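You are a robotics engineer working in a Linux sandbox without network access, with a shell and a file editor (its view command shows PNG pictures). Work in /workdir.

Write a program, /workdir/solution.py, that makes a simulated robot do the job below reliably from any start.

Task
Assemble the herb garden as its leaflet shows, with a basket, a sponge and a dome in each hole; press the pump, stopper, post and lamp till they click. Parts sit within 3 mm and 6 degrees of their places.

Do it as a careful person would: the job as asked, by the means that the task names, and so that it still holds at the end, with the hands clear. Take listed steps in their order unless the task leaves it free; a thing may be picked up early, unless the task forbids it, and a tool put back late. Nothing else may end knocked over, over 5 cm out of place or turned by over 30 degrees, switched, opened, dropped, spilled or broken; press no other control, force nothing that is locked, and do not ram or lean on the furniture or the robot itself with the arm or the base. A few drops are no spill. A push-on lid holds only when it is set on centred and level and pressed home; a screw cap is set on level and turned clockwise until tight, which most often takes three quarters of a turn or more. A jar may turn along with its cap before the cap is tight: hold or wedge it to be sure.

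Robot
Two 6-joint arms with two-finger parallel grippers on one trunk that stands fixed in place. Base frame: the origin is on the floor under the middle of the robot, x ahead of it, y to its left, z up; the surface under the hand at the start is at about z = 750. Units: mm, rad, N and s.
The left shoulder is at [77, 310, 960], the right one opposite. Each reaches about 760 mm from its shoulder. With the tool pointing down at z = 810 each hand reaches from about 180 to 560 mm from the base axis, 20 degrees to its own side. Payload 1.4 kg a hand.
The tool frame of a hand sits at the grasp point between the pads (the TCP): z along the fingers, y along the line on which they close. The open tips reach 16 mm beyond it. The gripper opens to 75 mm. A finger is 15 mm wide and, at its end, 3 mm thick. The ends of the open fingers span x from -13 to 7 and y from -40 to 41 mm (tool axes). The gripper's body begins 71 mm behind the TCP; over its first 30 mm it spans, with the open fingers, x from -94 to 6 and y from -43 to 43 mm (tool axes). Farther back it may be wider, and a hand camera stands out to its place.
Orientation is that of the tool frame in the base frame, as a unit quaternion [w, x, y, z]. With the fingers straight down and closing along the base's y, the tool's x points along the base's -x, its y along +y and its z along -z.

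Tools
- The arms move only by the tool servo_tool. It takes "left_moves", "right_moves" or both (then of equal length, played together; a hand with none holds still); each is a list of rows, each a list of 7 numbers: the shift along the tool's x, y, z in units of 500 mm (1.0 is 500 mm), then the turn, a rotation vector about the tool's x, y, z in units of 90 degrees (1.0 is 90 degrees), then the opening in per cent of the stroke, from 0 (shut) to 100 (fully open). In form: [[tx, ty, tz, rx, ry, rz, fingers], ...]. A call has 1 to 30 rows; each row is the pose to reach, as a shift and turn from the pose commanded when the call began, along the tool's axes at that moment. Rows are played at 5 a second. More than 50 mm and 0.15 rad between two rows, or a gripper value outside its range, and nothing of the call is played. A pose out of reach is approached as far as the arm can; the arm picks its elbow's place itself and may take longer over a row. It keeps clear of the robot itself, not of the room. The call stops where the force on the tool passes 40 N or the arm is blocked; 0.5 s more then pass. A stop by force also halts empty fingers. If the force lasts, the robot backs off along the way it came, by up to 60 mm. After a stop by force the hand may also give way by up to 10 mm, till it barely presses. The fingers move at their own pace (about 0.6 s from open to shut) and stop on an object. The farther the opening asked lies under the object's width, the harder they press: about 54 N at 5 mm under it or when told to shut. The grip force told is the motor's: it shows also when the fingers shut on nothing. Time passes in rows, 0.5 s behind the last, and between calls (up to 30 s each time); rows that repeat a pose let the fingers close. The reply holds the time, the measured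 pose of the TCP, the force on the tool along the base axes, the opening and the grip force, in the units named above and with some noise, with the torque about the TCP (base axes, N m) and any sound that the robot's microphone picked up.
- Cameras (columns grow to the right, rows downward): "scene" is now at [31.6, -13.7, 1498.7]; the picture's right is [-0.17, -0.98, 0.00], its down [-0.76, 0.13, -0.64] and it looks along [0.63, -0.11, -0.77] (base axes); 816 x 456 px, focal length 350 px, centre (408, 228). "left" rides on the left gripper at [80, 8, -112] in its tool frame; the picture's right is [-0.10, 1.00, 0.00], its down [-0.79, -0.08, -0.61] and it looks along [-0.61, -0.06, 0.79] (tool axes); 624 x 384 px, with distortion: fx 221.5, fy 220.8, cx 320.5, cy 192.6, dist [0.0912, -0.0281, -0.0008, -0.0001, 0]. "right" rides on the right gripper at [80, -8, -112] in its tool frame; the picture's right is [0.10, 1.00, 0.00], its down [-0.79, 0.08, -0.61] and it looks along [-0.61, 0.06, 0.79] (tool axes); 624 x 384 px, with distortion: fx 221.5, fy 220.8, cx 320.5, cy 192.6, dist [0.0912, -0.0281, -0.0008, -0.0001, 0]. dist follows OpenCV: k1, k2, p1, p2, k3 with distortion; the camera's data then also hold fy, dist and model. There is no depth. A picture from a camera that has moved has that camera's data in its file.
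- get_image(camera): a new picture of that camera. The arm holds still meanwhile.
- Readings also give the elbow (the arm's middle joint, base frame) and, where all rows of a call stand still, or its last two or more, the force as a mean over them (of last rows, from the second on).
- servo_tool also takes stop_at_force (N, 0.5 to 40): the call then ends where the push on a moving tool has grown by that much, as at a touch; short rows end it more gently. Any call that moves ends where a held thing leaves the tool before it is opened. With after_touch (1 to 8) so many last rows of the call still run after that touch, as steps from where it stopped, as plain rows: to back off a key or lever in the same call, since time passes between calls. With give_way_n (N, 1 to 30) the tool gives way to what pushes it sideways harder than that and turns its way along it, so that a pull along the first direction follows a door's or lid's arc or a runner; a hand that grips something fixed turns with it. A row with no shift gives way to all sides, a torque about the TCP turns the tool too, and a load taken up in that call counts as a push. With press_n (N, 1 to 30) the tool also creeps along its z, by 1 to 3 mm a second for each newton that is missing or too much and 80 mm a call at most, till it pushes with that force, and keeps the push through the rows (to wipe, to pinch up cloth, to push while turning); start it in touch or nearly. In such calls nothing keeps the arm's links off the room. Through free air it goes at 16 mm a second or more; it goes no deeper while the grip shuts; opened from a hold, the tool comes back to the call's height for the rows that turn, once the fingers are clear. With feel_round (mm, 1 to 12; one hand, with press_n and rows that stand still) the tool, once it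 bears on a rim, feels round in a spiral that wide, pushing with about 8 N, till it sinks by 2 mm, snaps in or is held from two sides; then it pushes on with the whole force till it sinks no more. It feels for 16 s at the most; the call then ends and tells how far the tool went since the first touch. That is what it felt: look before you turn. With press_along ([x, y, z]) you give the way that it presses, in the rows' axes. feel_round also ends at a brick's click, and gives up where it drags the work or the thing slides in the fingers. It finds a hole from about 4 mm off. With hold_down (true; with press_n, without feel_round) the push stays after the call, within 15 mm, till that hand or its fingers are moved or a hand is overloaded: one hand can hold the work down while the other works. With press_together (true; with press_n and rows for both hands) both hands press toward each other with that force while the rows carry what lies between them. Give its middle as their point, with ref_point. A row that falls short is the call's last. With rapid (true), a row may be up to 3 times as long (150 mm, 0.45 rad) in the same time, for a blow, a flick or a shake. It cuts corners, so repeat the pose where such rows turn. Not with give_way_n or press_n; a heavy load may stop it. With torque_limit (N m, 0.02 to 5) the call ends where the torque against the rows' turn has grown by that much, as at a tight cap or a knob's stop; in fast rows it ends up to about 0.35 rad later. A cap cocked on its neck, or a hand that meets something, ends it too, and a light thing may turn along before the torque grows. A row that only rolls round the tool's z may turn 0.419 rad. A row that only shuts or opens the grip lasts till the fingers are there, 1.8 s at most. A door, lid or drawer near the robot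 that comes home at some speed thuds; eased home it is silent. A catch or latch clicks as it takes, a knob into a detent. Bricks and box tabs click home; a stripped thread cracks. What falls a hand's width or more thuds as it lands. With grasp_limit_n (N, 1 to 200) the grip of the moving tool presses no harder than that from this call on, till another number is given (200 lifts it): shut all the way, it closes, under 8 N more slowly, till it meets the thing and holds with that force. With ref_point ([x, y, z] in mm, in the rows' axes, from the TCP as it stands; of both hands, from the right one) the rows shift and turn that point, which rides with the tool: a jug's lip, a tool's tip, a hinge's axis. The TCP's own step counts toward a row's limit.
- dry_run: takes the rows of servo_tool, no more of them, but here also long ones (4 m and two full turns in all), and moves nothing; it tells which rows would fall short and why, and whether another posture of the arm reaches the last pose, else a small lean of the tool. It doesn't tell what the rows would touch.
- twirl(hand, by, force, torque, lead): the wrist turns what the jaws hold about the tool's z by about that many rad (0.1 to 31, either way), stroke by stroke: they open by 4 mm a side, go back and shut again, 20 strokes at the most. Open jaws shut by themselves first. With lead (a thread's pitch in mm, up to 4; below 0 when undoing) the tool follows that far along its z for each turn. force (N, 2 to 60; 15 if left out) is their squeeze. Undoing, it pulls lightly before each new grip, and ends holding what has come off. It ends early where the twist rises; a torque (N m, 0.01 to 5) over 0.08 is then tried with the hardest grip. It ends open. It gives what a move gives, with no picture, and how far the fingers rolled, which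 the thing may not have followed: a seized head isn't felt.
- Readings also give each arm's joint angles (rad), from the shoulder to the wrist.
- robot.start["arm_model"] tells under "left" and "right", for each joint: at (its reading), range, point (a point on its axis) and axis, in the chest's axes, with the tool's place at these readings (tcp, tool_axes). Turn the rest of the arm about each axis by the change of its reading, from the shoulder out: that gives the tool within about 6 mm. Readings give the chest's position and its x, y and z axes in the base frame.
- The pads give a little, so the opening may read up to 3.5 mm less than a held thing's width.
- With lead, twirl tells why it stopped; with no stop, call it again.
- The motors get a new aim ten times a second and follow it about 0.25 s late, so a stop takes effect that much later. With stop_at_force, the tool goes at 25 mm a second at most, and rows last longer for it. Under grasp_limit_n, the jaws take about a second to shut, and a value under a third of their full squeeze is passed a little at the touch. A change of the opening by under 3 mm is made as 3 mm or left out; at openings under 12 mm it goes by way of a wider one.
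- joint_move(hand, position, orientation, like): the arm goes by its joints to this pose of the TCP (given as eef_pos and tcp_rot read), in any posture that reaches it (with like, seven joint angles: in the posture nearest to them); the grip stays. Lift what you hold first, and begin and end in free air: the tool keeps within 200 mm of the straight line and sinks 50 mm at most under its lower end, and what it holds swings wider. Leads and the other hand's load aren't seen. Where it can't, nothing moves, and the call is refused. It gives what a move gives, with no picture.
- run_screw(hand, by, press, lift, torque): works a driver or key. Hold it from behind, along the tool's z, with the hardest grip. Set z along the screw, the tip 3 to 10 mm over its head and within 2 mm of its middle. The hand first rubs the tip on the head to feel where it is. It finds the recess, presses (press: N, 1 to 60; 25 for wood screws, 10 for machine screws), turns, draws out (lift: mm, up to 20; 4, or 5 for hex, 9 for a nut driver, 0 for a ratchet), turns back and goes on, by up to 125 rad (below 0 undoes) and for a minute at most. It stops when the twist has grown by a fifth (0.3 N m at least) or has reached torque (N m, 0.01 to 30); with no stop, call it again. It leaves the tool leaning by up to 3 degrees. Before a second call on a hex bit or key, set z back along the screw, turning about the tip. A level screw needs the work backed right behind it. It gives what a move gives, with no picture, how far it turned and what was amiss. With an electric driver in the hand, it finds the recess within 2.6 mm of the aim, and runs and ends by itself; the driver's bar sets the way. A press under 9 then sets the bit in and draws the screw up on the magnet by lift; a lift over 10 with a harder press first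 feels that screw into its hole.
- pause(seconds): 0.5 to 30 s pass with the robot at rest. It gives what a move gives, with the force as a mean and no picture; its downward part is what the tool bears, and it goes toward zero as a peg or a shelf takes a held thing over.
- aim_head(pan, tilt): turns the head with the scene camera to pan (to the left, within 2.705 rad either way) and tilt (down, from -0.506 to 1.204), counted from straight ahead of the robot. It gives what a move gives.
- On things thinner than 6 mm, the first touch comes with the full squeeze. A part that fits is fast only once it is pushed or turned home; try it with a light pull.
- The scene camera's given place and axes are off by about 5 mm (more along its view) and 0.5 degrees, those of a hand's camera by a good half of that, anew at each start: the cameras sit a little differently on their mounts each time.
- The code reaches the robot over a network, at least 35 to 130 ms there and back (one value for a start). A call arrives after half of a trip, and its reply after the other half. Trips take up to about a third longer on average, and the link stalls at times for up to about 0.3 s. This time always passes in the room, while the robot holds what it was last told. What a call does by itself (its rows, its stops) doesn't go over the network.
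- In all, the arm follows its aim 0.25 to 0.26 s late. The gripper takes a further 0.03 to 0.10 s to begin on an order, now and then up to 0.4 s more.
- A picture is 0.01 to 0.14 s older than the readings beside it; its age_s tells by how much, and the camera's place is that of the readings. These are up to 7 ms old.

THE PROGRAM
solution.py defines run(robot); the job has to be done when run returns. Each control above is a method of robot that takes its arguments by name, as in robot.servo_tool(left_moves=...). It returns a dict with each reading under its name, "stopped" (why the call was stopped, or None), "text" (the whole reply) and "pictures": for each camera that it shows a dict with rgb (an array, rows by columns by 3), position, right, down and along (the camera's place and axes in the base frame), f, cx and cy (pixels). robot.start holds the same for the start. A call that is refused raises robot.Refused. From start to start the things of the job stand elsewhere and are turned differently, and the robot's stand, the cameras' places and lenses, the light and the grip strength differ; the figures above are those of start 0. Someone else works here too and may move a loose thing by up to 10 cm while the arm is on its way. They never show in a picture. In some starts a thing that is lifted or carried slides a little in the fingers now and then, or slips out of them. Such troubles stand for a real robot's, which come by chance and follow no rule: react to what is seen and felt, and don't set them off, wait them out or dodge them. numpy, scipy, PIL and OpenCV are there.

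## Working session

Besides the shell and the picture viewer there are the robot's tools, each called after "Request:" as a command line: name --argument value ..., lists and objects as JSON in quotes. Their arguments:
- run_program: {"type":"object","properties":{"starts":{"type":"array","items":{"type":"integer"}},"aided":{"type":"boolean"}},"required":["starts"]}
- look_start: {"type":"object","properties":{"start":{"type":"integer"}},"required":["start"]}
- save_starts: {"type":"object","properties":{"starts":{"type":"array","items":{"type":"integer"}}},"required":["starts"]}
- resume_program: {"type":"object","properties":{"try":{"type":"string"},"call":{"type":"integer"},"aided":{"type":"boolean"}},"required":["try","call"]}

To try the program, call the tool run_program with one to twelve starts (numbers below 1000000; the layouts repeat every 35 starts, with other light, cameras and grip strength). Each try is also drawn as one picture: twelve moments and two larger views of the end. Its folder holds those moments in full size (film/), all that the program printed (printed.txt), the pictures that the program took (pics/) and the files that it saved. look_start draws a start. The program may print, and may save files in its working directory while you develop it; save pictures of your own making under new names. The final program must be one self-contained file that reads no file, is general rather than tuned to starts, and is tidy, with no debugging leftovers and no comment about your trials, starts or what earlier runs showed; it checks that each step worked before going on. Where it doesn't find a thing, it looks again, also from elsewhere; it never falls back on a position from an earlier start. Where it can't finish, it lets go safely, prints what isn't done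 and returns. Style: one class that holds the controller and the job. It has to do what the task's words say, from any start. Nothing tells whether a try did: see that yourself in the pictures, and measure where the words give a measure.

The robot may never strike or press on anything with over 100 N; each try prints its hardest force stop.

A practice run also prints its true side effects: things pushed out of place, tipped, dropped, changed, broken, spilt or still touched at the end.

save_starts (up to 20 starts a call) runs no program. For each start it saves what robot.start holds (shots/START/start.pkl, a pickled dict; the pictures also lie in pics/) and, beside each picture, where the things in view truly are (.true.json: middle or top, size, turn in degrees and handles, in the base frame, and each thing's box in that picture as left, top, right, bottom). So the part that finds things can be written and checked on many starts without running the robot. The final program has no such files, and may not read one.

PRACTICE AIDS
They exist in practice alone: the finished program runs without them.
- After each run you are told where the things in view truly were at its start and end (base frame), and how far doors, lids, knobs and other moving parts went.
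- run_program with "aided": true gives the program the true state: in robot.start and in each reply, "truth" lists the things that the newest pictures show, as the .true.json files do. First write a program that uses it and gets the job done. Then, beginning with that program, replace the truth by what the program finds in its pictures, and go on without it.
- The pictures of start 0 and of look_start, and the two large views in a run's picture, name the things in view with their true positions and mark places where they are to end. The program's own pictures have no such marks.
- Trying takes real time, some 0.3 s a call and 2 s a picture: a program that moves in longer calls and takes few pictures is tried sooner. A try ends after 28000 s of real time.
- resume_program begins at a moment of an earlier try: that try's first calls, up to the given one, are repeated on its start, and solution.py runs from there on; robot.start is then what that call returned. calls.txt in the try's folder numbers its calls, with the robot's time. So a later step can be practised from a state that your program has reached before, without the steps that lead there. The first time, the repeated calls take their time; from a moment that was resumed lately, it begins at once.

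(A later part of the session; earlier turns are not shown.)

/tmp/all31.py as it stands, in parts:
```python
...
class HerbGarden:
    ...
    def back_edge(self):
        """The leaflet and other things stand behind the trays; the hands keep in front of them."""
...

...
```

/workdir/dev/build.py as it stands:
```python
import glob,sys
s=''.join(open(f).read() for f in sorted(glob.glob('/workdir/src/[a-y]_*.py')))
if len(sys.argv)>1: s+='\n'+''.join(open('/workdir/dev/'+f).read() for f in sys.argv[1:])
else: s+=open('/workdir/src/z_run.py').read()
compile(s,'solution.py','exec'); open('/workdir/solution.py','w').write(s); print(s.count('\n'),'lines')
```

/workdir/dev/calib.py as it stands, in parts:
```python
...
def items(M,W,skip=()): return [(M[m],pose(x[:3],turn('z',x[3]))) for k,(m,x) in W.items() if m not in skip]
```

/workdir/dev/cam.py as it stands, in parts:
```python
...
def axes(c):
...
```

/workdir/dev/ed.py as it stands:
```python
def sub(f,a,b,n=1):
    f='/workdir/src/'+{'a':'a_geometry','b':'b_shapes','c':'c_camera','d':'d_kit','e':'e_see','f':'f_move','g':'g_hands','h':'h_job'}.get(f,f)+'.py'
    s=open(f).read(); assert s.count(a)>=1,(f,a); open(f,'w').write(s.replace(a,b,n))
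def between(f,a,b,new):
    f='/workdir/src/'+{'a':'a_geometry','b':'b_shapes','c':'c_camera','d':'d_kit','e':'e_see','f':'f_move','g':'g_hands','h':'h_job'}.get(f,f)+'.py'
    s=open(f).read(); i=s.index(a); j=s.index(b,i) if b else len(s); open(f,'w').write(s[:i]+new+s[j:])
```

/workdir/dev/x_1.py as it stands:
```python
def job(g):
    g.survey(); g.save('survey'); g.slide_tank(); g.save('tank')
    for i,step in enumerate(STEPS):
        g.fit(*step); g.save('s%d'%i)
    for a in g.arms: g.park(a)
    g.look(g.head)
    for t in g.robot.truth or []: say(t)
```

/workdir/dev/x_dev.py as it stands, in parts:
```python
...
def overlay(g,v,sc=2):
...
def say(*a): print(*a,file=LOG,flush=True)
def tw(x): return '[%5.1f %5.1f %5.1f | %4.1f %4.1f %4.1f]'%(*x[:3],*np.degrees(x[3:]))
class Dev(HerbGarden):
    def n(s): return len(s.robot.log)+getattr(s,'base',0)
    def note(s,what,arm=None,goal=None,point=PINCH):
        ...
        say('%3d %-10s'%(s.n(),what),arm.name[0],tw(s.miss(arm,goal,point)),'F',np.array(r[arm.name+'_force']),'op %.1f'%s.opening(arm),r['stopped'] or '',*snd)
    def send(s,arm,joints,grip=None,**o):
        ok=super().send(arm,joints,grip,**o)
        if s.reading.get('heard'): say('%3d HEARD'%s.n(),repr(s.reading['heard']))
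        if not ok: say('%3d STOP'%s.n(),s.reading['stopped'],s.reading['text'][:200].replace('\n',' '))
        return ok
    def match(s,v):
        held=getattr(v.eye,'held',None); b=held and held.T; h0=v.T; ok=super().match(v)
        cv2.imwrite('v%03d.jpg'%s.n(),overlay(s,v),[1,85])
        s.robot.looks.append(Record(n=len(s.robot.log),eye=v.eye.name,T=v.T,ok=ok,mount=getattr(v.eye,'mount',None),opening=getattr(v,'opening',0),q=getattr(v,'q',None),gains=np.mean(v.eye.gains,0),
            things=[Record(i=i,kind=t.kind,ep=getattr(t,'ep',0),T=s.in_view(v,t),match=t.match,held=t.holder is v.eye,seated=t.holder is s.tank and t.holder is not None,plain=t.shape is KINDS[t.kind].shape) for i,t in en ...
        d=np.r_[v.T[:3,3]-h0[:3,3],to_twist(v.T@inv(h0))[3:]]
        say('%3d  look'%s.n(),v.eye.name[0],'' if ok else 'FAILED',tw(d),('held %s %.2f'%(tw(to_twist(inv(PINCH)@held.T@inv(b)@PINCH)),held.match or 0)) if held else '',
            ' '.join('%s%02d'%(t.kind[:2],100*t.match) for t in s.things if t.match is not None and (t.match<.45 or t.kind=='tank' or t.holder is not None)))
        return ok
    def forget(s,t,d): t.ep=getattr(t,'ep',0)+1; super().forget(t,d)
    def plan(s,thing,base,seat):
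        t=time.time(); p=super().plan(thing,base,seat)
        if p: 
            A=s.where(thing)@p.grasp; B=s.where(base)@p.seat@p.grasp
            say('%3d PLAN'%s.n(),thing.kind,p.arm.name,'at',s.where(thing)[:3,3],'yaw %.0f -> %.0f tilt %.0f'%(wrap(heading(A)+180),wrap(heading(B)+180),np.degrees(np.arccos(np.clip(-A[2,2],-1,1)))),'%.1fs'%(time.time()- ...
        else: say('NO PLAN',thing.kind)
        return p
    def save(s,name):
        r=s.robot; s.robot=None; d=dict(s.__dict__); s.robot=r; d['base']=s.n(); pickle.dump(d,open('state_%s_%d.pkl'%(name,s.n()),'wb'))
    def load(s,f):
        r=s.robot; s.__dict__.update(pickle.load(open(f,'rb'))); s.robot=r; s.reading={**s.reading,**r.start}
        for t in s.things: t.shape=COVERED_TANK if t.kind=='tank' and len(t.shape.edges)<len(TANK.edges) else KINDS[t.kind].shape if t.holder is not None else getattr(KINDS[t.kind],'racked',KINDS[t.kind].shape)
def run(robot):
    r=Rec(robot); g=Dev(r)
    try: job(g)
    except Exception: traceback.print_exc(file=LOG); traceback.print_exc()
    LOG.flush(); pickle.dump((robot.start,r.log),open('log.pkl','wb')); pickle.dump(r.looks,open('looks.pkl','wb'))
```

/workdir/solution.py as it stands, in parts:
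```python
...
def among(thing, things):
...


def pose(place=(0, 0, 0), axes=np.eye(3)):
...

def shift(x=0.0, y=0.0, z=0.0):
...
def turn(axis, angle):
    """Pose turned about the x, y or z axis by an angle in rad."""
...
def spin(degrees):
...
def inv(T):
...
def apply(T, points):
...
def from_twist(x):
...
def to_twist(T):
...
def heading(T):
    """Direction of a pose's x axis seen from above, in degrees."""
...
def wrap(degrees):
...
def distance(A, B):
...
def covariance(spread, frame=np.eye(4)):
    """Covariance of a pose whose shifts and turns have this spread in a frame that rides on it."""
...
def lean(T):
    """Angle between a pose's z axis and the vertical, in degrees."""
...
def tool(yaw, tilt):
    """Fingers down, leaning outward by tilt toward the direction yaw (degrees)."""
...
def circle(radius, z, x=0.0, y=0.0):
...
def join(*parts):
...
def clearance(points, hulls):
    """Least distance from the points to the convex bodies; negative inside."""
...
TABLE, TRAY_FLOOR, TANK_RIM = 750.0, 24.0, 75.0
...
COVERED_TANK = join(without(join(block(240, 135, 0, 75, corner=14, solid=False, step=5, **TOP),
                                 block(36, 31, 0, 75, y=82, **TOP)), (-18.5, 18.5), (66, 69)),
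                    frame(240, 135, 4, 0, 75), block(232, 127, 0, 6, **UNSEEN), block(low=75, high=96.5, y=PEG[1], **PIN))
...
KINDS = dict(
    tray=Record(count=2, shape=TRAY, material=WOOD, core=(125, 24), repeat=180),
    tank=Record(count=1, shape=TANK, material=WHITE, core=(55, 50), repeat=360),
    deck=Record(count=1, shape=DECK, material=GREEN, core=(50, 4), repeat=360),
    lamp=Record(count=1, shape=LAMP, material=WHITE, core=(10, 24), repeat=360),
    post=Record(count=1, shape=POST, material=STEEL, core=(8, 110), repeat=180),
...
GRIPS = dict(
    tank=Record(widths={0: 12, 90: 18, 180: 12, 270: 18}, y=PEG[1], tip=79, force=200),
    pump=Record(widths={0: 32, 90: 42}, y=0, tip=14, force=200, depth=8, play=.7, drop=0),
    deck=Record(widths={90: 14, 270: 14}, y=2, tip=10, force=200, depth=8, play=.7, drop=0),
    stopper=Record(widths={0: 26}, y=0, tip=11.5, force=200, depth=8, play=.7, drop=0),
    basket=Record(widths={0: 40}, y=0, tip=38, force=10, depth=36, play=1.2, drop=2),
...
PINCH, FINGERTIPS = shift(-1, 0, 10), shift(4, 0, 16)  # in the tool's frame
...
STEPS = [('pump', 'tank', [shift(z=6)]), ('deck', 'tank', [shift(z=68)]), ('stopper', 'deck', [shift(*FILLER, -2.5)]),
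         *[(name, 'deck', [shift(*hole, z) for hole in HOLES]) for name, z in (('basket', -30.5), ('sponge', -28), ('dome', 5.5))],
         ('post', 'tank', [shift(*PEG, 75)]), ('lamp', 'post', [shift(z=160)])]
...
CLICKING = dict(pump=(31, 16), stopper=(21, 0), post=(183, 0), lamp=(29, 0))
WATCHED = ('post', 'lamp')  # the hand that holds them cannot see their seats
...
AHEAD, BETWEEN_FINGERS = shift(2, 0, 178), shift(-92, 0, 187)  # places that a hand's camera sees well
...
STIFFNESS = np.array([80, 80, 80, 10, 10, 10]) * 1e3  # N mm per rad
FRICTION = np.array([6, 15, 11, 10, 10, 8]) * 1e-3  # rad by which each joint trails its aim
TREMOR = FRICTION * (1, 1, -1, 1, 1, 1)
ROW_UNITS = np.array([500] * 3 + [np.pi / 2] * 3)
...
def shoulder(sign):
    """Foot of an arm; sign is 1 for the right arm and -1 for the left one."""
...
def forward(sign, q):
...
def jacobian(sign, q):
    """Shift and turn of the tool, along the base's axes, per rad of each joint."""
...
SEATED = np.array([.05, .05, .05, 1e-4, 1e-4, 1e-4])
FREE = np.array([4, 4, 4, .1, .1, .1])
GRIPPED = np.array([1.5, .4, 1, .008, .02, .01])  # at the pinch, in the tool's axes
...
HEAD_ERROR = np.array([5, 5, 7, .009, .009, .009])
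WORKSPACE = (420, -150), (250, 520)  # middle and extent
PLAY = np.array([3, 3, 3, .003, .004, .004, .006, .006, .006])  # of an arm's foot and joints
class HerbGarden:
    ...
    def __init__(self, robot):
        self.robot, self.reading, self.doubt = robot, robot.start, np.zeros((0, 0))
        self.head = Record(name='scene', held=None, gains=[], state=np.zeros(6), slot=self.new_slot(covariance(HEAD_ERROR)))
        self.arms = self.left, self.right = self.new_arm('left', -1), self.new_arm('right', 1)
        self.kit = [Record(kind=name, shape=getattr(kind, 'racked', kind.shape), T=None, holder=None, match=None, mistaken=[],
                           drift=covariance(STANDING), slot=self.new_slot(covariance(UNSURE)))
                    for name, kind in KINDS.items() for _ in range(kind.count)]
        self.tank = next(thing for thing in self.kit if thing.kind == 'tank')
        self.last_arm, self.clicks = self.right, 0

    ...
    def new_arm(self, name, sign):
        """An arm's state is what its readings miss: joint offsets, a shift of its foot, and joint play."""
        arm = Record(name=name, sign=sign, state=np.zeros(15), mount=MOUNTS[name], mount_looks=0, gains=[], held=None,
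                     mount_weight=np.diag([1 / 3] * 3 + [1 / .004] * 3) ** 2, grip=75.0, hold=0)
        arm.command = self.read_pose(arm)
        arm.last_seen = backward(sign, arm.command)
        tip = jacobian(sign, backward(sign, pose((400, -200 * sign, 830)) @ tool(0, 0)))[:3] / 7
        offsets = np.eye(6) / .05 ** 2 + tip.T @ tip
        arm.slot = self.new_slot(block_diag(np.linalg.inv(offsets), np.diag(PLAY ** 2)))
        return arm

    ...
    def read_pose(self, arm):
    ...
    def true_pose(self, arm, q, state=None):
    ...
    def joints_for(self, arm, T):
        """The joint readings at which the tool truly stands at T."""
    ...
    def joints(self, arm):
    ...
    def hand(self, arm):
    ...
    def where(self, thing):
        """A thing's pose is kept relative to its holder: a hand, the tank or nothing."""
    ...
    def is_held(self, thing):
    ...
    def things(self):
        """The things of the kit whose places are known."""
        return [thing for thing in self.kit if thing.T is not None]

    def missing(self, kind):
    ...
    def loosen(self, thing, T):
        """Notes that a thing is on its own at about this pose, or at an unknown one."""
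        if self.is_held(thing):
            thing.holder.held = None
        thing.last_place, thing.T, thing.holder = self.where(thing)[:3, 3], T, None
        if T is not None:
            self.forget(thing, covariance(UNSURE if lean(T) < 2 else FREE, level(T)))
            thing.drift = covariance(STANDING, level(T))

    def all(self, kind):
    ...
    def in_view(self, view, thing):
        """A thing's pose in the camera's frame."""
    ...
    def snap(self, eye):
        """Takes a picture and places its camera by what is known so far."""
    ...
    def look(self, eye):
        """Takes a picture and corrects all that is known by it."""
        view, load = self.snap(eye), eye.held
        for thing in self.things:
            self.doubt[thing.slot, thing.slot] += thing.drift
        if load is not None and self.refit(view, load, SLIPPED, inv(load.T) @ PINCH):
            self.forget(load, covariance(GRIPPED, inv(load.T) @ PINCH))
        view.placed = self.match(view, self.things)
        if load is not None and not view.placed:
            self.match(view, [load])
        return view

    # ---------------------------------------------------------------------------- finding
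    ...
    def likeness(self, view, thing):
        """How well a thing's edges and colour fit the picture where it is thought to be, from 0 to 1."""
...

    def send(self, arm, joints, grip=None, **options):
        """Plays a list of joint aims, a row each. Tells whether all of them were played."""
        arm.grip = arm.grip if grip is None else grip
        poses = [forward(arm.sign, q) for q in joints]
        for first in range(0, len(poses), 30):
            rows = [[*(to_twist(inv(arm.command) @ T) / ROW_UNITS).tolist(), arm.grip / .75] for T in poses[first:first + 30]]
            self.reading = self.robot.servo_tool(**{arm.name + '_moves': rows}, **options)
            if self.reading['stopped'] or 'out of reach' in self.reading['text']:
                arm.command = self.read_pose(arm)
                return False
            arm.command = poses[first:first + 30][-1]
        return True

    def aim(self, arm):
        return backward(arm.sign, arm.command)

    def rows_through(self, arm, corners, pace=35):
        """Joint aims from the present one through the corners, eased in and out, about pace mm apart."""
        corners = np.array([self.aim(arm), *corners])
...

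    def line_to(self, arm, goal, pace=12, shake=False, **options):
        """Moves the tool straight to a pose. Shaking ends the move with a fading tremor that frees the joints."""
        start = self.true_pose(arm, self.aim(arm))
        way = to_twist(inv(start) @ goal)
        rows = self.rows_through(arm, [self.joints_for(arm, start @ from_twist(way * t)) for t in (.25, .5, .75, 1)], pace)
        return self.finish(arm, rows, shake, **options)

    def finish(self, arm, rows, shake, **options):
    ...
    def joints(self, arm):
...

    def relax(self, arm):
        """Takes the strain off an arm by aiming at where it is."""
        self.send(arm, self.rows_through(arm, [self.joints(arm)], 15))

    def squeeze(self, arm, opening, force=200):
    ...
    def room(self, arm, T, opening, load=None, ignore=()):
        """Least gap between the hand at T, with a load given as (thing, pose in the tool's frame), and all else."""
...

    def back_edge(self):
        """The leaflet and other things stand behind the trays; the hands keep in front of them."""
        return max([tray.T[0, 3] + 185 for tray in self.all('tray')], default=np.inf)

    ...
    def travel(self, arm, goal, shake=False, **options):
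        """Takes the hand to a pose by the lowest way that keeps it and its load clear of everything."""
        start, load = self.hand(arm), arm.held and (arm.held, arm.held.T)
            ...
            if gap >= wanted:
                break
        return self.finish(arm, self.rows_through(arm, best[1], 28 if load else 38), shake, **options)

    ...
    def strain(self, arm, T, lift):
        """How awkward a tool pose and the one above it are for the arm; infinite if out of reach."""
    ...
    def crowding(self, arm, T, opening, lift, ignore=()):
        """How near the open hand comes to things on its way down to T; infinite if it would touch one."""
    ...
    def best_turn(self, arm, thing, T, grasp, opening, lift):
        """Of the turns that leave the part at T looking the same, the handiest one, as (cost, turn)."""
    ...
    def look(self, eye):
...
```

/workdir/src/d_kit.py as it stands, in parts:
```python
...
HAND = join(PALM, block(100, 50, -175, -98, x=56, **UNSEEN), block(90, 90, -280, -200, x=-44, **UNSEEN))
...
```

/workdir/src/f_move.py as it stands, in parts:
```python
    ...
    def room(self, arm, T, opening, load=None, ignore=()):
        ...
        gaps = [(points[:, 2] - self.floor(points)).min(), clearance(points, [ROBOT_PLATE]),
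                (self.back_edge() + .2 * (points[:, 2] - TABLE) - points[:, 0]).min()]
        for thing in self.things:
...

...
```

```bash
cd /workdir/dev; python3 - <<'EOF'
import pickle
s,log=pickle.load(open('/workdir/runs/014_start1/log.pkl','rb'))
print(log[217][2]['text'][850:]); print(log[217][2]['stopped'])
EOF
```

```text
[0.005, 0.904]
stops so far: 1, the hardest at 44 N
stopped in row 1 (right hand): the force on the tool passed its limit at 44 N (the readings are from after the stop); the commanded pose is now the measured one
stopped in row 1 (right hand): the force on the tool passed its limit at 44 N (the readings are from after the stop); the commanded pose is now the measured one
```

```bash
cd /workdir/dev; cat > e.py <<'EOF'
from ed import *
between('f',"    def send(","    def aim(",'''    def send(self, arm, joints, grip=None, **options):
        """Plays a list of joint aims, a row each. A stop or a lost load raises an error."""
        arm.grip = arm.grip if grip is None else grip
        for start in range(0, len(joints), 30):
            poses = [forward(arm.sign, q) for q in joints[start:start + 30]]
            rows = [[*(to_twist(inv(arm.command) @ T) / ROW_UNITS).tolist(), arm.grip / .75] for T in poses]
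            self.reading = self.robot.servo_tool(**{arm.name + '_moves': rows}, **options)
            heard, stopped = self.reading.get('heard', ''), self.reading['stopped']
            self.clicks += heard.count('snap') - heard.count('pop')
            arm.command = self.read_pose(arm) if stopped else poses[-1]
            if arm.held is not None and self.opening(arm) < arm.hold - 7:
                kind = arm.held.kind
                self.loosen(arm.held, None)
                raise RuntimeError(f'the {kind} slipped out of the fingers')
            if stopped:
                raise RuntimeError(stopped)

''')
between('f',"    def line_to(","    def relax(",'''    def line_to(self, arm, goal):
        """Moves the tool straight to a pose and shakes it to rest there."""
        start = self.true_pose(arm, self.aim(arm))
        way = to_twist(inv(start) @ goal)
        corners = [self.joints_for(arm, start @ from_twist(way * share)) for share in (.25, .5, .75, 1)]
        self.send_shaking(arm, self.rows_through(arm, corners, 12))

    def send_shaking(self, arm, rows, **options):
        """Plays the rows and ends with a fading tremor that frees the joints from their friction."""
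        tremor = [rows[-1] + (-1) ** k * size * TREMOR for k, size in enumerate(np.linspace(1.8, .3, 8))]
        self.send(arm, rows + tremor + rows[-1:], **options)
        arm.command = arm.command @ from_twist(.7 * to_twist(inv(arm.command) @ self.read_pose(arm)))

    def glide(self, arm, goal, exact=False):
        """Moves the tool straight to a pose without a tremor, each joint's aim leading by its friction."""
        start = self.hand(arm)
        way = to_twist(inv(start) @ goal)
        count = int(max(np.linalg.norm(way[:3]), 200 * np.linalg.norm(way[3:])) / 10) + 2
        rows = [self.joints_for(arm, start @ from_twist(way * share))
                for share in np.sin(np.arange(1, count + 1) / count * np.pi / 2)]
        sense = np.clip((rows[-1] - self.joints(arm)) / .004, -1, 1)
        self.send(arm, [q + .85 * FRICTION * sense for q in rows])
        if exact and abs(self.miss(arm, goal)[2]) > 1.2:
            short = rows[-1] - self.joints(arm)
            self.send(arm, [self.aim(arm) + short * (short * sense > 0)] * 2)

    def rise(self, arm, height=40):
        self.glide(arm, shift(z=height) @ self.hand(arm))

    def miss(self, arm, goal, point=PINCH):
        """How far a frame that rides on the tool is from where it would be at the goal, in the base's axes."""
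        here, there = self.hand(arm) @ point, goal @ point
        return np.r_[here[:3, 3] - there[:3, 3], to_twist(here @ inv(there))[3:]]

    def settle(self, arm, goal, play, point=PINCH):
        """Brings the hand to rest at the goal, within the play if it can."""
        for _ in range(5):
            miss = self.miss(arm, goal, point)
            if np.hypot(*miss[:2]) < play and abs(miss[2]) < 3 and np.linalg.norm(miss[3:]) < .015:
                break
            self.line_to(arm, goal)

''')
between('f',"        for thing in self.things:\n            if thing.shape.hulls and not self.is_held","    def back_edge",'''        for thing in self.things:
            if thing.shape.hulls and thing is not arm.held and not among(thing, ignore):
                local = apply(inv(self.where(thing)), points)
                local = local[np.linalg.norm(local, axis=1) < thing.shape.radius + 40]
                if len(local):
                    gaps.append(clearance(local, thing.shape.hulls))
        return min(gaps)

''')
between('f',"        return self.finish(arm, self.rows_through(arm, best[1]",None,'''        (self.send_shaking if shake else self.send)(arm, self.rows_through(arm, best[1], 28 if load else 38), **options)

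    def park(self, arm):
        goal = pose((150, -560 * arm.sign, 1010)) @ tool(-60 * arm.sign, 0)
        if distance(self.hand(arm), goal) > 60:
            self.travel(arm, goal)

    def use(self, arm):
        """Clears the other arm out of the way of this one."""
        self.park(self.other(arm))
        self.last_arm = arm
''')
sub('e',"        return [thing for thing in self.kit if thing.T is not None]","        return [thing for thing in self.kit if thing.T is not None and (thing.holder is not self.tank or self.tank.T is not None)]")
sub('e',"T=None, holder=None, match=None, mistaken=[],\n                           drift","T=None, holder=None, match=None, last_seen=None,\n                           mistaken=[], drift")
sub('e',"thing.last_place, thing.T, thing.holder = self.where(thing)[:3, 3], T, None","thing.last_seen, thing.T, thing.holder = self.where(thing), T, None")
sub('e',"        if self.is_held(thing):\n            thing.holder.held = None\n","        if self.is_held(thing):\n            thing.holder.held = None\n")
between('g',"    def plan(",None,'''    def plan(self, thing, target):
        """The handiest arm, grasp and turn for taking a part to the target pose, or None."""
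        grip, best = GRIPS[thing.kind], (np.inf, None)
        target = shift(z=grip.drop) @ target
        for tilt, arm, (side, width) in itertools.product(range(0, 50, 6), self.arms, grip.widths.items()):
            cost, grasp = tilt / 8 + 1.5 * (arm is not self.last_arm), self.grasp(thing, side, tilt)
            if cost < best[0]:
                taking, before = self.best_turn(arm, thing, self.where(thing), grasp, width + 16, 45)
                if cost + taking < best[0]:
                    putting, after = self.best_turn(arm, thing, target, grasp, width + 12, grip.depth + 30)
                    if cost + taking + putting < best[0]:
                        best = cost + taking + putting, Record(arm=arm, grasp=before @ grasp, width=width, turn=after @ inv(before))
        return best[1]

    def choose(self, kind, base, seats):
        """The next loose part, its seat and the plan for it: the side of the last arm first, far seats before near ones."""
        side = self.last_arm.sign
        loose = sorted([thing for thing in self.all(kind) if thing.holder is None], key=lambda thing: side * thing.T[1, 3])
        for thing, seat in itertools.product(loose, sorted(seats, key=lambda seat: (self.where(base) @ seat)[:2, 3] @ (-1, side))):
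            plan = self.plan(thing, self.where(base) @ seat)
            if plan is not None:
                plan.base, plan.seat = base, seat
                return thing, plan
        raise RuntimeError(f'no {kind} can be taken to its seat')

    def viewpoint(self, arm, place, sight, yaw):
        """The handiest tool pose from about this direction that has the place at a point of sight, as (cost, pose)."""
        best = (np.inf, None)
        for tilt, off in itertools.product((12, 22, 34, 46), (0, -20, 20, -40, 40)):
            T = pose(place) @ tool(yaw + off, tilt) @ inv(sight)
            cost = tilt / 10 + abs(off) / 10 + self.strain(arm, T, 0)
            if cost < best[0] and self.room(arm, T, 75) > 25:
                best = cost, T
        return best

    # ---------------------------------------------------------------------------- looking

    def peer(self, place):
        """Looks at a place with the free hand that gets there best. Gives the view, or None."""
        options = [(*self.viewpoint(arm, place, AHEAD, np.degrees(np.arctan2(*(place - shoulder(arm.sign))[1::-1]))), arm)
                   for arm in self.arms if arm.held is None]
        _, T, arm = min(options, key=first)
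        if T is None:
            return None
        self.use(arm)
        self.travel(arm, T, grip=75)
        return self.look(arm)

    def overview(self):
        for arm in self.arms:
            self.park(arm)
        return self.look(self.head)

    def seek(self, kind):
        """Looks for the missing things of a kind, with the head and then with the hands from place to place."""
        if kind not in DARK:
            self.discover(self.overview(), [kind], [WORKSPACE])
        last = [thing.last_seen[:2, 3] for thing in self.missing(kind) if thing.last_seen is not None]
        places = last + [tray.T[:2, 3] for tray in self.all('tray')][::-1]
        around = itertools.product((260, 400, 540), range(-600, 400, 190))
        for place in places + sorted(map(np.array, around), key=lambda other: np.linalg.norm(other - (places or [0])[0])):
            view = self.peer(np.r_[place, TABLE + 50]) if self.missing(kind) else None
            if view is not None:
                self.discover(view, [kind], [(place, 170)])
        if self.missing(kind):
            raise RuntimeError(f'a {kind} is nowhere to be seen')

    def confirm(self, view, thing):
        """Makes sure that a loose thing is where it is thought to be. If it is not, looks round for it and raises an error."""
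        self.note('confirm %s %.2f' % (thing.kind, self.likeness(view, thing)))
        if self.likeness(view, thing) > .4:
            return
        before = thing.T
        self.loosen(thing, None)
        self.discover(view, [thing.kind], [(before[:2, 3], 130)])
        if thing.T is None:
            thing.mistaken.append(before)
        if thing.T is None or distance(thing.T, before) > 12 or np.linalg.norm(to_twist(inv(before) @ thing.T)[3:]) > .2:
            raise RuntimeError(f'the {thing.kind} is not where it was')

    def watch(self, arm, place):
        """Brings the other hand to look at a place from the side. Gives the cameras that see the place."""
        other = self.other(arm)
        T = self.viewpoint(other, place, BETWEEN_FINGERS, 80 * other.sign)[1]
        if T is None:
            return [arm, self.head]
        self.travel(other, T, grip=75)
        return [arm, other, self.head]

    # ---------------------------------------------------------------------------- handling

    def take(self, thing, plan):
        """Grips a thing where it stands."""
        arm, above = plan.arm, shift(z=40)
        self.use(arm)
        self.travel(arm, above @ thing.T @ plan.grasp, shake=True, grip=min(75, plan.width + 20))
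        for _ in range(3):
            self.confirm(self.look(arm), thing)
            goal = thing.T @ plan.grasp
            if np.linalg.norm(self.miss(arm, above @ goal)[:2]) < 5:
                break
            self.settle(arm, above @ goal, 2)
        self.glide(arm, goal, exact=True)
        self.note('down', arm, goal)
        self.squeeze(arm, 0, GRIPS[thing.kind].force)
        if abs(self.opening(arm) - plan.width + 1.5) > 5:
            raise RuntimeError(f'the fingers missed the {thing.kind}')
        slid = to_twist(inv(self.hand(arm) @ PINCH) @ goal @ PINCH) * (1, 0, 1, 0, 1, 0)
        thing.T, thing.holder = PINCH @ from_twist(slid) @ inv(PINCH) @ inv(plan.grasp), arm
        arm.held, arm.hold, arm.plan = thing, self.opening(arm), plan
        thing.shape, pinch = KINDS[thing.kind].shape, inv(thing.T) @ PINCH
        self.forget(thing, covariance(GRIPPED, pinch))
        thing.drift = covariance(GRIPPED / 4, pinch)

    def let_go(self, arm, height=40):
        self.relax(arm)
        self.loosen(arm.held, self.where(arm.held))
        self.squeeze(arm, min(75, arm.hold + 15))
        self.rise(arm, height)

    def insert(self, arm):
        """Takes the held part to its seat and lowers it into it. Where it meets a rim, it tries again a little aside."""
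        thing, plan, grip = arm.held, arm.plan, GRIPS[arm.held.kind]
        hover, eyes = grip.depth + 9, [arm]

        def goal(x, y, z):
            return shift(x, y, z) @ self.where(plan.base) @ plan.seat @ plan.turn @ inv(thing.T)
        self.travel(arm, goal(0, 0, hover + 15), shake=True)
        if thing.kind in WATCHED:
            eyes = self.watch(arm, apply(self.where(plan.base) @ plan.seat, (0, 0, grip.depth)))
        for eye in eyes:
            self.look(eye)
        for x, y in GROPING:
            for _ in range(3):
                self.settle(arm, goal(x, y, hover), grip.play, thing.T)
                for eye in eyes:
                    self.look(eye)
                self.note('hover', arm, goal(x, y, hover), thing.T)
                if np.hypot(*self.miss(arm, goal(x, y, hover), thing.T)[:2]) < 1.5 * grip.play:
                    break
            for z in (grip.depth - 9, 0) if thing.kind in WATCHED else (grip.drop,):
                self.glide(arm, goal(x, y, z))
                self.note('in %d' % z, arm, goal(x, y, z), thing.T)
                if self.miss(arm, goal(x, y, z), thing.T)[2] > 5.5:
                    break
            else:
                return
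            self.glide(arm, goal(x, y, hover))
        raise RuntimeError(f'the {thing.kind} does not go into its seat')

    def leave_seated(self, arm):
        """Lets go of the inserted part and makes sure that it sits in its seat."""
        thing, plan = arm.held, arm.plan
        self.let_go(arm, max(40, CLICKING.get(thing.kind, (0,))[0] - GRIPS[thing.kind].tip + 14))
        seated = inv(self.tank.T) @ self.where(plan.base) @ plan.seat
        thing.T, thing.holder, thing.drift = seated, self.tank, covariance(SEATED)
        self.forget(thing, covariance([.7, .7, .05, 1e-4, 1e-4, .005]))
        if thing.kind == 'deck':
            self.tank.shape = COVERED_TANK
        view = self.look(arm)
        self.note('seated %s %.2f' % (thing.kind, self.likeness(view, thing)))
        if self.refit(view, thing, FREE, np.eye(4)):
            self.note('ASTRAY %s %.2f' % (to_twist(inv(seated) @ thing.T), self.likeness(view, thing)))
            thing.T = seated

    def press(self, arm, thing):
        """Presses a seated part with the fingertips, harder and harder until it clicks."""
        top, opening = CLICKING[thing.kind]
        goal = pose(apply(self.where(thing), (0, 0, top)), self.hand(arm)[:3, :3]) @ inv(FINGERTIPS)
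        self.squeeze(arm, opening)
        self.settle(arm, shift(z=10) @ goal, 1.5, FINGERTIPS)
        self.glide(arm, goal)
        q, down, clicks = self.joints_for(arm, goal), np.array([0, 0, -1]), self.clicks
        bend = jacobian(arm.sign, q).T @ np.r_[down, np.cross(goal[:3, :3] @ FINGERTIPS[:3, 3], down)] / STIFFNESS
        for force in (4, 10, 15, 19, 23, 27, 31, 35):
            self.send(arm, self.rows_through(arm, [q + force * bend], 12))
            self.note('press %d' % force, arm, goal, FINGERTIPS)
            if self.clicks > clicks or self.miss(arm, goal, FINGERTIPS)[2] < -10:
                break
        self.send(arm, self.rows_through(arm, [q], 10))
        self.glide(arm, shift(z=30) @ goal)

    # ---------------------------------------------------------------------------- the tank

    def tank_way(self):
        """Poses by which the tank slides to the near end of the lane between the trays, its peg away."""
        right, left = sorted([tray.T[:2, 3] for tray in self.all('tray')], key=lambda place: place[1])
        near, lane = max(left[0] - 105, 270), (left[1] + right[1]) / 2
        now = np.r_[self.tank.T[:2, 3], wrap(heading(self.tank.T) + 90)]
        stops = [now, (near, lane + 22, 0)]
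        if abs(now[2]) > 20:
            stops[1:1] = [(max(near, 340), lane, now[2]), (max(near, 340), lane, 0)]
        way = [point for a, b in zip(stops, stops[1:])
               for point in np.linspace(a, b, int(np.linalg.norm(np.subtract(a, b) * (1, 1, 2)) / 15) + 2)[1:]]
        return [shift(x, y, TABLE) @ spin(yaw - 90) for x, y, yaw in way]

    def plan_slide(self, way):
        """The grasp of the tank's peg that follows the way farthest."""
        best = (0, None)
        for tilt, arm, (side, width) in itertools.product(range(0, 50, 8), self.arms, GRIPS['tank'].widths.items()):
            grasp = self.grasp(self.tank, side, tilt)
            cost = self.strain(arm, self.tank.T @ grasp, 40)
            if cost < np.inf and self.crowding(arm, self.tank.T @ grasp, 35, 40) < np.inf:
                reached = list(itertools.takewhile(lambda T: self.strain(arm, T @ grasp, 40) < np.inf
                                                   and self.room(arm, T @ grasp, 35, ignore=[self.tank]) > 12, way))
                gain = len(reached) - (cost + tilt / 8) / 20
                best = max(best, (gain, Record(arm=arm, grasp=grasp, width=width, way=reached)), key=first)
        return best[1]

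    def slide_tank(self):
        """Slides the tank by its peg to where both hands reach all of it."""
        tank = self.tank
        for _ in range(5):
            way = self.tank_way()
            if distance(tank.T, way[-1]) < 22 and abs(wrap(heading(tank.T) + 90)) < 7:
                return
            plan = self.plan_slide(way)
            if plan is None:
                raise RuntimeError('the tank cannot be reached')
            self.note('slide %s %d/%d' % (plan.arm.name, len(plan.way), len(way)))
            self.take(tank, plan)
            arm, goal = plan.arm, plan.way[-1] @ inv(tank.T)
            self.send(arm, self.rows_through(arm, [self.joints_for(arm, T @ inv(tank.T)) for T in plan.way], 12))
            for _ in range(2):
                self.send(arm, self.rows_through(arm, [self.aim(arm) + .8 * (self.joints_for(arm, goal) - self.joints(arm))], 8))
                self.note('slid', arm, goal, tank.T)
            self.let_go(arm)
            self.loosen(tank, shift(*tank.T[:2, 3], TABLE) @ spin(heading(tank.T)))
            self.confirm(self.look(arm), tank)

    # ----------------------------------------------------------------------------- the job

    def survey(self):
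        """Finds the kit: the light things with the head, the small dark ones with a hand."""
        for arm in self.arms:
            self.park(arm)
        scene = self.snap(self.head)
        self.discover(scene, [kind for kind in KINDS if kind not in DARK])
        self.match(scene, self.things)
        for kind in ('tray', 'tank'):
            if self.missing(kind):
                self.seek(kind)
        for arm in (self.right, self.left):
            self.use(arm)
            self.travel(arm, shift(330, self.tank.T[1, 3] - 130 * arm.sign, 940) @ tool(15 * arm.sign, 15), shake=True)
            self.look(arm)
        for tray in self.all('tray'):
            if any(distance(tray.T, dome.T) < 200 for dome in self.all('dome')):
                self.discover(self.peer(tray.T[:3, 3] + (75, 0, 60)), ['basket', 'sponge'], [(tray.T[:2, 3], 145)])
        self.discover(scene, ['pump'])

    def fit(self, kind, base, seats):
        """Brings one part to one of the free seats and takes that seat off the list."""
        for name in ('tank', kind):
            if self.missing(name):
                self.seek(name)
        arm = self.last_arm
        if arm.held is None:
            if kind != 'lamp':
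                self.slide_tank()
            thing, plan = self.choose(kind, self.all(base)[0], seats)
            self.take(thing, plan)
            arm = plan.arm
            self.rise(arm)
            self.look(arm)
        thing = arm.held
        self.insert(arm)
        self.leave_seated(arm)
        if kind in CLICKING and self.clicks <= list(CLICKING).index(kind):
            self.press(arm, thing)
        seats[:] = [seat for seat in seats if seat is not arm.plan.seat]

    def recover(self):
        """Brings the working hand clear of the things after a setback."""
        arm = self.last_arm
        if arm.held is self.tank:
            self.let_go(arm)
        else:
            self.relax(arm)
            if arm.held is None:
                self.squeeze(arm, min(75, self.opening(arm) + 15))
            self.rise(arm)

    def assemble(self):
        self.survey()
        for kind, base, seats in STEPS:
            seats, setbacks = list(seats), 0
            while seats:
                try:
                    self.fit(kind, base, seats)
                except RuntimeError as error:
                    self.note('SETBACK %s' % error)
                    setbacks += 1
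                    if setbacks > 3:
                        return
                    self.recover()
''')
sub('e',"WORKSPACE =","GROPING = [(0, 0), (0, 0), *circle(2, 0)[::9, :2], *circle(3.5, 0)[3::6, :2]]\nDARK = ('basket', 'sponge', 'pump')\nWORKSPACE =")
sub('e',"grip=75.0, hold=0)","grip=75.0, hold=0, plan=None)")
EOF
python3 e.py
python3 - <<'EOF'
s=open('/workdir/dev/x_dev.py').read()
i=s.index("    def send("); j=s.index("def run(")
s=s[:i]+'''    def send(s,arm,joints,grip=None,**o):
        try: super().send(arm,joints,grip,**o)
        finally:
            if s.reading.get('heard'): say('%3d HEARD'%s.n(),repr(s.reading['heard']))
            if s.reading['stopped']: say('%3d STOP'%s.n(),s.reading['stopped'])
            if 'reach' in s.reading['text']: say('%3d REACH'%s.n(),s.reading['text'][-250:].replace('\\n',' '))
    def refit(s,v,t,sp,fr):
        b=t.T; l=s.likeness(v,t); ok=super().refit(v,t,sp,fr)
        if ok: say('%3d REFIT'%s.n(),t.kind,'%.2f -> %.2f'%(l,s.likeness(v,t)),tw(to_twist(inv(b@fr)@t.T@fr)))
        return ok
    def find(s,v,t,c):
        ok=super().find(v,t,c); say('%3d  find'%s.n(),t.kind,('%.2f %s %.0f/%.0f'%(t.match,t.T[:3,3],heading(t.T),lean(t.T))) if ok else 'none'); return ok
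    def discover(s,v,kinds,areas=None):
        t=time.time(); super().discover(v,kinds,areas); cv2.imwrite('v%03d.jpg'%(s.n()+1000),overlay(s,v),[1,85]); say('    discover %.1fs'%(time.time()-t))
    def match(s,v,things):
        held=v.eye.held or s.last_arm.held; b=held and s.where(held); h0=v.T; bt=held and held.T; ok=super().match(v,things)
        cv2.imwrite('v%03d.jpg'%s.n(),overlay(s,v),[1,85])
        s.robot.looks.append(Record(n=len(s.robot.log),eye=v.eye.name,T=v.T,ok=ok,mount=getattr(v.eye,'mount',None),opening=getattr(v,'opening',0),q=getattr(v,'q',None),gains=np.mean(v.eye.gains,0),
            things=[Record(i=i,kind=t.kind,ep=getattr(t,'ep',0),T=s.in_view(v,t),match=t.match,held=t.holder is v.eye,seated=t.holder is s.tank and t.holder is not None,plain=t.shape is KINDS[t.kind].shape) for i,t in enumerate(s.kit) if among(t,s.things)]))
        d=np.r_[v.T[:3,3]-h0[:3,3],to_twist(v.T@inv(h0))[3:]]
        say('%3d  look'%s.n(),v.eye.name[0],'' if ok else 'FAILED',tw(d),('held %s %.2f w%s'%(tw(to_twist(inv(PINCH)@held.T@inv(bt)@PINCH)),held.match or 0,(s.where(held)-b)[:3,3])) if held else '',
            ' '.join('%s%02d'%(t.kind[:2],100*t.match) for t in s.things if t.match is not None and (t.match<.45 or t.kind=='tank' or t.holder is not None)))
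        return ok
    def forget(s,t,d): t.ep=getattr(t,'ep',0)+1; super().forget(t,d)
    def plan(s,thing,target):
        t=time.time(); p=super().plan(thing,target)
        if p: 
            A=s.where(thing)@p.grasp; B=target@p.turn@p.grasp
            say('%3d PLAN'%s.n(),thing.kind,p.arm.name,'at',s.where(thing)[:3,3],'to',target[:3,3],'yaw %.0f -> %.0f tilt %.0f %.0f'%(wrap(heading(A)+180),wrap(heading(B)+180),180-lean(A),180-lean(B)),'%.1fs'%(time.time()-t))
        else: say('NO PLAN',thing.kind)
        return p
    def fit(s,kind,base,seats):
        s.todo=(kind,len(seats)); s.free=seats; s.save(kind); super().fit(kind,base,seats)
    def save(s,name):
        r=s.robot; s.robot=None; d=dict(s.__dict__); s.robot=r; d['base']=s.n(); pickle.dump(d,open('state_%d_%s.pkl'%(s.n(),name),'wb'))
    def load(s,f):
        r=s.robot; s.__dict__.update(pickle.load(open(f,'rb'))); s.robot=r; s.reading={**s.reading,**r.start}
        for t in s.kit:
            k=KINDS[t.kind]; near=[x for x in (k.shape,getattr(k,'racked',None),COVERED_TANK if t.kind=='tank' else None) if x is not None]
            t.shape=min(near,key=lambda x:abs(len(x.edges)-len(t.shape.edges))+100*abs(len(x.hulls)-len(t.shape.hulls)))
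        i=[k for k,_,_ in STEPS].index(s.todo[0]); STEPS[:]=[(STEPS[i][0],STEPS[i][1],s.free)]+STEPS[i+1:]; s.survey=lambda:None
    def __getstate__(s): return s.__dict__
'''+s[j:]
s=s.replace("d=dict(s.__dict__); s.robot=r;","d=dict(s.__dict__); d.pop('survey',0); s.robot=r;")
open('/workdir/dev/x_dev.py','w').write(s)
open('/workdir/dev/x_1.py','w').write('''def job(g):
    g.assemble()
    g.overview()
''')
EOF
python3 build.py x_dev.py x_1.py; python3 -m pyflakes ../solution.py 2>&1 | head
```

```text
1421 lines
python3.13: No module named pyflakes
```

```bash
cd /workdir/dev; cat > e.py <<'EOF'
from ed import *
sub('f',"""                (self.back_edge() + .2 * (points[:, 2] - TABLE) - points[:, 0]).min()]""","""                (self.back_edge() + .2 * (points[:, 2] - TABLE) - points[:, 0]).min(),
                clearance(apply(inv(self.hand(self.other(arm))), points), HAND.hulls) - 15]""")
EOF
python3 e.py; python3 build.py x_dev.py x_1.py
```

```text
1422 lines
```

Request:
run_program --starts '[101,102,103,104]'

```text
start 101: the program ran to its end; ended at 475 s after 256 calls; force stops 3, the hardest at 40 N; side effects: hg plug is still touched; picture: runs/015_start101/film.png
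truly, at the start (base frame, mm): garden tank middle [479.0, -80.0, 798.0], turned 90.0 degrees; planting deck middle [348.0, -395.0, 787.0], turned -90.0 degrees; net basket middle [550.0, 321.0, 798.0], turned -90.0 degrees; seed sponge middle [478.0, 321.0, 802.0], turned -90.0 degrees; sprouting dome middle [402.0, 323.0, 792.0], turned -90.0 degrees; net basket middle [550.0, 250.0, 798.0], turned -90.0 degrees; seed sponge middle [478.0, 250.0, 802.0], turned -90.0 degrees; sprouting dome middle [402.0, 251.0, 792.0], turned -90.0 degrees; net basket middle [550.0, 179.0, 798.0], turned -90.0 degrees; seed sponge middle [478.0, 179.0, 802.0], turned -90.0 degrees; sprouting dome middle [402.0, 179.0, 792.0], turned -90.0 degrees; net basket middle [550.0, 108.0, 798.0], turned -90.0 degrees; seed sponge middle [478.0, 108.0, 802.0], turned -90.0 degrees; sprouting dome middle [402.0, 106.0, 792.0], turned -90.0 degrees; water pump middle [320.0, 145.0, 795.0], turned -90.0 degrees; filler stopper middle [320.0, 255.0, 784.0], turned -90.0 degrees
truly, at the end (base frame, mm): garden tank middle [348.0, -78.0, 798.0], turned -90.0 degrees; planting deck middle [334.0, -52.0, 835.0], turned -90.0 degrees; net basket middle [550.0, 321.0, 798.0], turned -90.0 degrees; seed sponge middle [478.0, 321.0, 802.0], turned -90.0 degrees; sprouting dome middle [402.0, 323.0, 792.0], turned -90.0 degrees; net basket middle [550.0, 250.0, 798.0], turned -90.0 degrees; seed sponge middle [478.0, 250.0, 802.0], turned -90.0 degrees; sprouting dome middle [402.0, 251.0, 792.0], turned -90.0 degrees; net basket middle [550.0, 179.0, 798.0], turned -90.0 degrees; seed sponge middle [478.0, 179.0, 802.0], turned -90.0 degrees; sprouting dome middle [402.0, 179.0, 792.0], turned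 -90.0 degrees; net basket middle [550.0, 108.0, 798.0], turned -90.0 degrees; seed sponge middle [478.0, 108.0, 802.0], turned -90.0 degrees; sprouting dome middle [402.0, 106.0, 792.0], turned -90.0 degrees; filler stopper middle [163.0, -548.0, 992.0], turned 158.0 degrees; lamp post middle [548.0, -315.0, 865.0], turned -90.0 degrees

start 102: the program ran to its end; ended at 124 s after 52 calls; force stops 4, the hardest at 46 N; side effects: hg pump is still touched; picture: runs/015_start102/film.png
truly, at the start (base frame, mm): garden tank middle [424.0, -185.0, 798.0], turned -71.0 degrees; planting deck middle [298.0, -495.0, 787.0], turned -90.0 degrees; net basket middle [500.0, 221.0, 798.0], turned -90.0 degrees; seed sponge middle [428.0, 221.0, 802.0], turned -90.0 degrees; sprouting dome middle [352.0, 223.0, 792.0], turned -90.0 degrees; net basket middle [500.0, 150.0, 798.0], turned -90.0 degrees; seed sponge middle [428.0, 150.0, 802.0], turned -90.0 degrees; sprouting dome middle [352.0, 151.0, 792.0], turned -90.0 degrees; net basket middle [500.0, 79.0, 798.0], turned -90.0 degrees; seed sponge middle [428.0, 79.0, 802.0], turned -90.0 degrees; sprouting dome middle [352.0, 79.0, 792.0], turned -90.0 degrees; net basket middle [500.0, 8.0, 798.0], turned -90.0 degrees; seed sponge middle [428.0, 8.0, 802.0], turned -90.0 degrees; sprouting dome middle [352.0, 6.0, 792.0], turned -90.0 degrees; water pump middle [270.0, 45.0, 795.0], turned -90.0 degrees; filler stopper middle [270.0, 155.0, 784.0], turned -90.0 degrees
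truly, at the end (base frame, mm): garden tank middle [275.0, -275.0, 798.0], turned -90.0 degrees; planting deck middle [303.0, -534.0, 787.0], turned -86.0 degrees; net basket middle [500.0, 221.0, 798.0], turned -90.0 degrees; seed sponge middle [428.0, 221.0, 802.0], turned -90.0 degrees; sprouting dome middle [352.0, 223.0, 792.0], turned -90.0 degrees; net basket middle [500.0, 150.0, 798.0], turned -90.0 degrees; seed sponge middle [428.0, 150.0, 802.0], turned -90.0 degrees; sprouting dome middle [352.0, 151.0, 792.0], turned -90.0 degrees; net basket middle [500.0, 79.0, 798.0], turned -90.0 degrees; seed sponge middle [428.0, 79.0, 802.0], turned -90.0 degrees; sprouting dome middle [352.0, 79.0, 792.0], turned -90.0 degrees; net basket middle [500.0, 8.0, 798.0], turned -90.0 degrees; seed sponge middle [428.0, 8.0, 802.0], turned -90.0 degrees; sprouting dome middle [352.0, 6.0, 792.0], turned -90.0 degrees; water pump middle [164.0, -556.0, 980.0], turned -150.0 degrees; filler stopper middle [270.0, 155.0, 784.0], turned -90.0 degrees

start 103: the program ran to its end; ended at 1456 s after 875 calls; force stops 0; side effects: hg lamp is still touched; picture: runs/015_start103/film.png
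truly, at the start (base frame, mm): garden tank middle [489.0, -246.0, 798.0], turned -95.0 degrees; planting deck middle [348.0, -545.0, 787.0], turned -90.0 degrees; net basket middle [550.0, 171.0, 798.0], turned -90.0 degrees; seed sponge middle [478.0, 171.0, 802.0], turned -90.0 degrees; sprouting dome middle [402.0, 173.0, 792.0], turned -90.0 degrees; net basket middle [550.0, 100.0, 798.0], turned -90.0 degrees; seed sponge middle [478.0, 100.0, 802.0], turned -90.0 degrees; sprouting dome middle [402.0, 101.0, 792.0], turned -90.0 degrees; net basket middle [550.0, 29.0, 798.0], turned -90.0 degrees; seed sponge middle [478.0, 29.0, 802.0], turned -90.0 degrees; sprouting dome middle [402.0, 29.0, 792.0], turned -90.0 degrees; net basket middle [550.0, -42.0, 798.0], turned -90.0 degrees; seed sponge middle [478.0, -42.0, 802.0], turned -90.0 degrees; sprouting dome middle [402.0, -44.0, 792.0], turned -90.0 degrees; water pump middle [320.0, -5.0, 795.0], turned -90.0 degrees; filler stopper middle [320.0, 105.0, 784.0], turned -90.0 degrees
truly, at the end (base frame, mm): garden tank middle [347.0, -219.0, 798.0], turned -92.0 degrees; planting deck middle [332.0, -218.0, 831.0], turned -92.0 degrees; net basket middle [305.0, -152.0, 811.0], turned -171.0 degrees; seed sponge middle [361.0, -153.0, 817.0], turned -144.0 degrees; sprouting dome middle [306.0, -153.0, 841.0], turned -125.0 degrees; net basket middle [362.0, -153.0, 811.0], turned -137.0 degrees; seed sponge middle [306.0, -152.0, 818.0], turned -127.0 degrees; sprouting dome middle [360.0, -153.0, 841.0], turned -107.0 degrees; net basket middle [301.0, -283.0, 811.0], turned 136.0 degrees; seed sponge middle [360.0, -284.0, 818.0], turned -109.0 degrees; sprouting dome middle [303.0, -283.0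, 841.0], turned -137.0 degrees; net basket middle [359.0, -285.0, 811.0], turned -148.0 degrees; seed sponge middle [302.0, -284.0, 818.0], turned -122.0 degrees; sprouting dome middle [358.0, -284.0, 841.0], turned -93.0 degrees; filler stopper middle [290.0, -217.0, 825.0], turned -136.0 degrees; lamp post middle [414.0, -221.0, 916.0], turned -92.0 degrees

start 104: the program ran to its end; ended at 209 s after 105 calls; force stops 1, the hardest at 40 N; side effects: none; picture: runs/015_start104/film.png
truly, at the start (base frame, mm): garden tank middle [424.0, -90.0, 798.0], turned -91.0 degrees; planting deck middle [298.0, -395.0, 787.0], turned -90.0 degrees; net basket middle [500.0, 321.0, 798.0], turned -90.0 degrees; seed sponge middle [428.0, 321.0, 802.0], turned -90.0 degrees; sprouting dome middle [352.0, 324.0, 792.0], turned -90.0 degrees; net basket middle [500.0, 250.0, 798.0], turned -90.0 degrees; seed sponge middle [428.0, 250.0, 802.0], turned -90.0 degrees; sprouting dome middle [352.0, 251.0, 792.0], turned -90.0 degrees; net basket middle [500.0, 179.0, 798.0], turned -90.0 degrees; seed sponge middle [428.0, 179.0, 802.0], turned -90.0 degrees; sprouting dome middle [352.0, 179.0, 792.0], turned -90.0 degrees; net basket middle [500.0, 108.0, 798.0], turned -90.0 degrees; seed sponge middle [428.0, 108.0, 802.0], turned -90.0 degrees; sprouting dome middle [352.0, 106.0, 792.0], turned -90.0 degrees; water pump middle [270.0, 145.0, 795.0], turned -90.0 degrees; filler stopper middle [270.0, 255.0, 784.0], turned -90.0 degrees
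truly, at the end (base frame, mm): garden tank middle [295.0, -66.0, 798.0], turned -92.0 degrees; planting deck middle [279.0, -66.0, 831.0], turned -92.0 degrees; net basket middle [500.0, 322.0, 798.0], turned -90.0 degrees; seed sponge middle [428.0, 322.0, 802.0], turned -90.0 degrees; sprouting dome middle [352.0, 324.0, 792.0], turned -90.0 degrees; net basket middle [500.0, 251.0, 798.0], turned -90.0 degrees; seed sponge middle [428.0, 251.0, 802.0], turned -90.0 degrees; sprouting dome middle [352.0, 251.0, 792.0], turned -90.0 degrees; net basket middle [500.0, 180.0, 798.0], turned -90.0 degrees; seed sponge middle [428.0, 180.0, 802.0], turned -90.0 degrees; sprouting dome middle [352.0, 179.0, 792.0], turned -90.0 degrees; net basket middle [500.0, 109.0, 798.0], turned -90.0 degrees; seed sponge middle [428.0, 109.0, 802.0], turned -90.0 degrees; sprouting dome middle [352.0, 106.0, 792.0], turned -90.0 degrees; lamp post middle [498.0, -315.0, 865.0], turned -90.0 degrees; grow lamp head middle [458.0, -395.0, 788.0], turned -90.0 degrees
```

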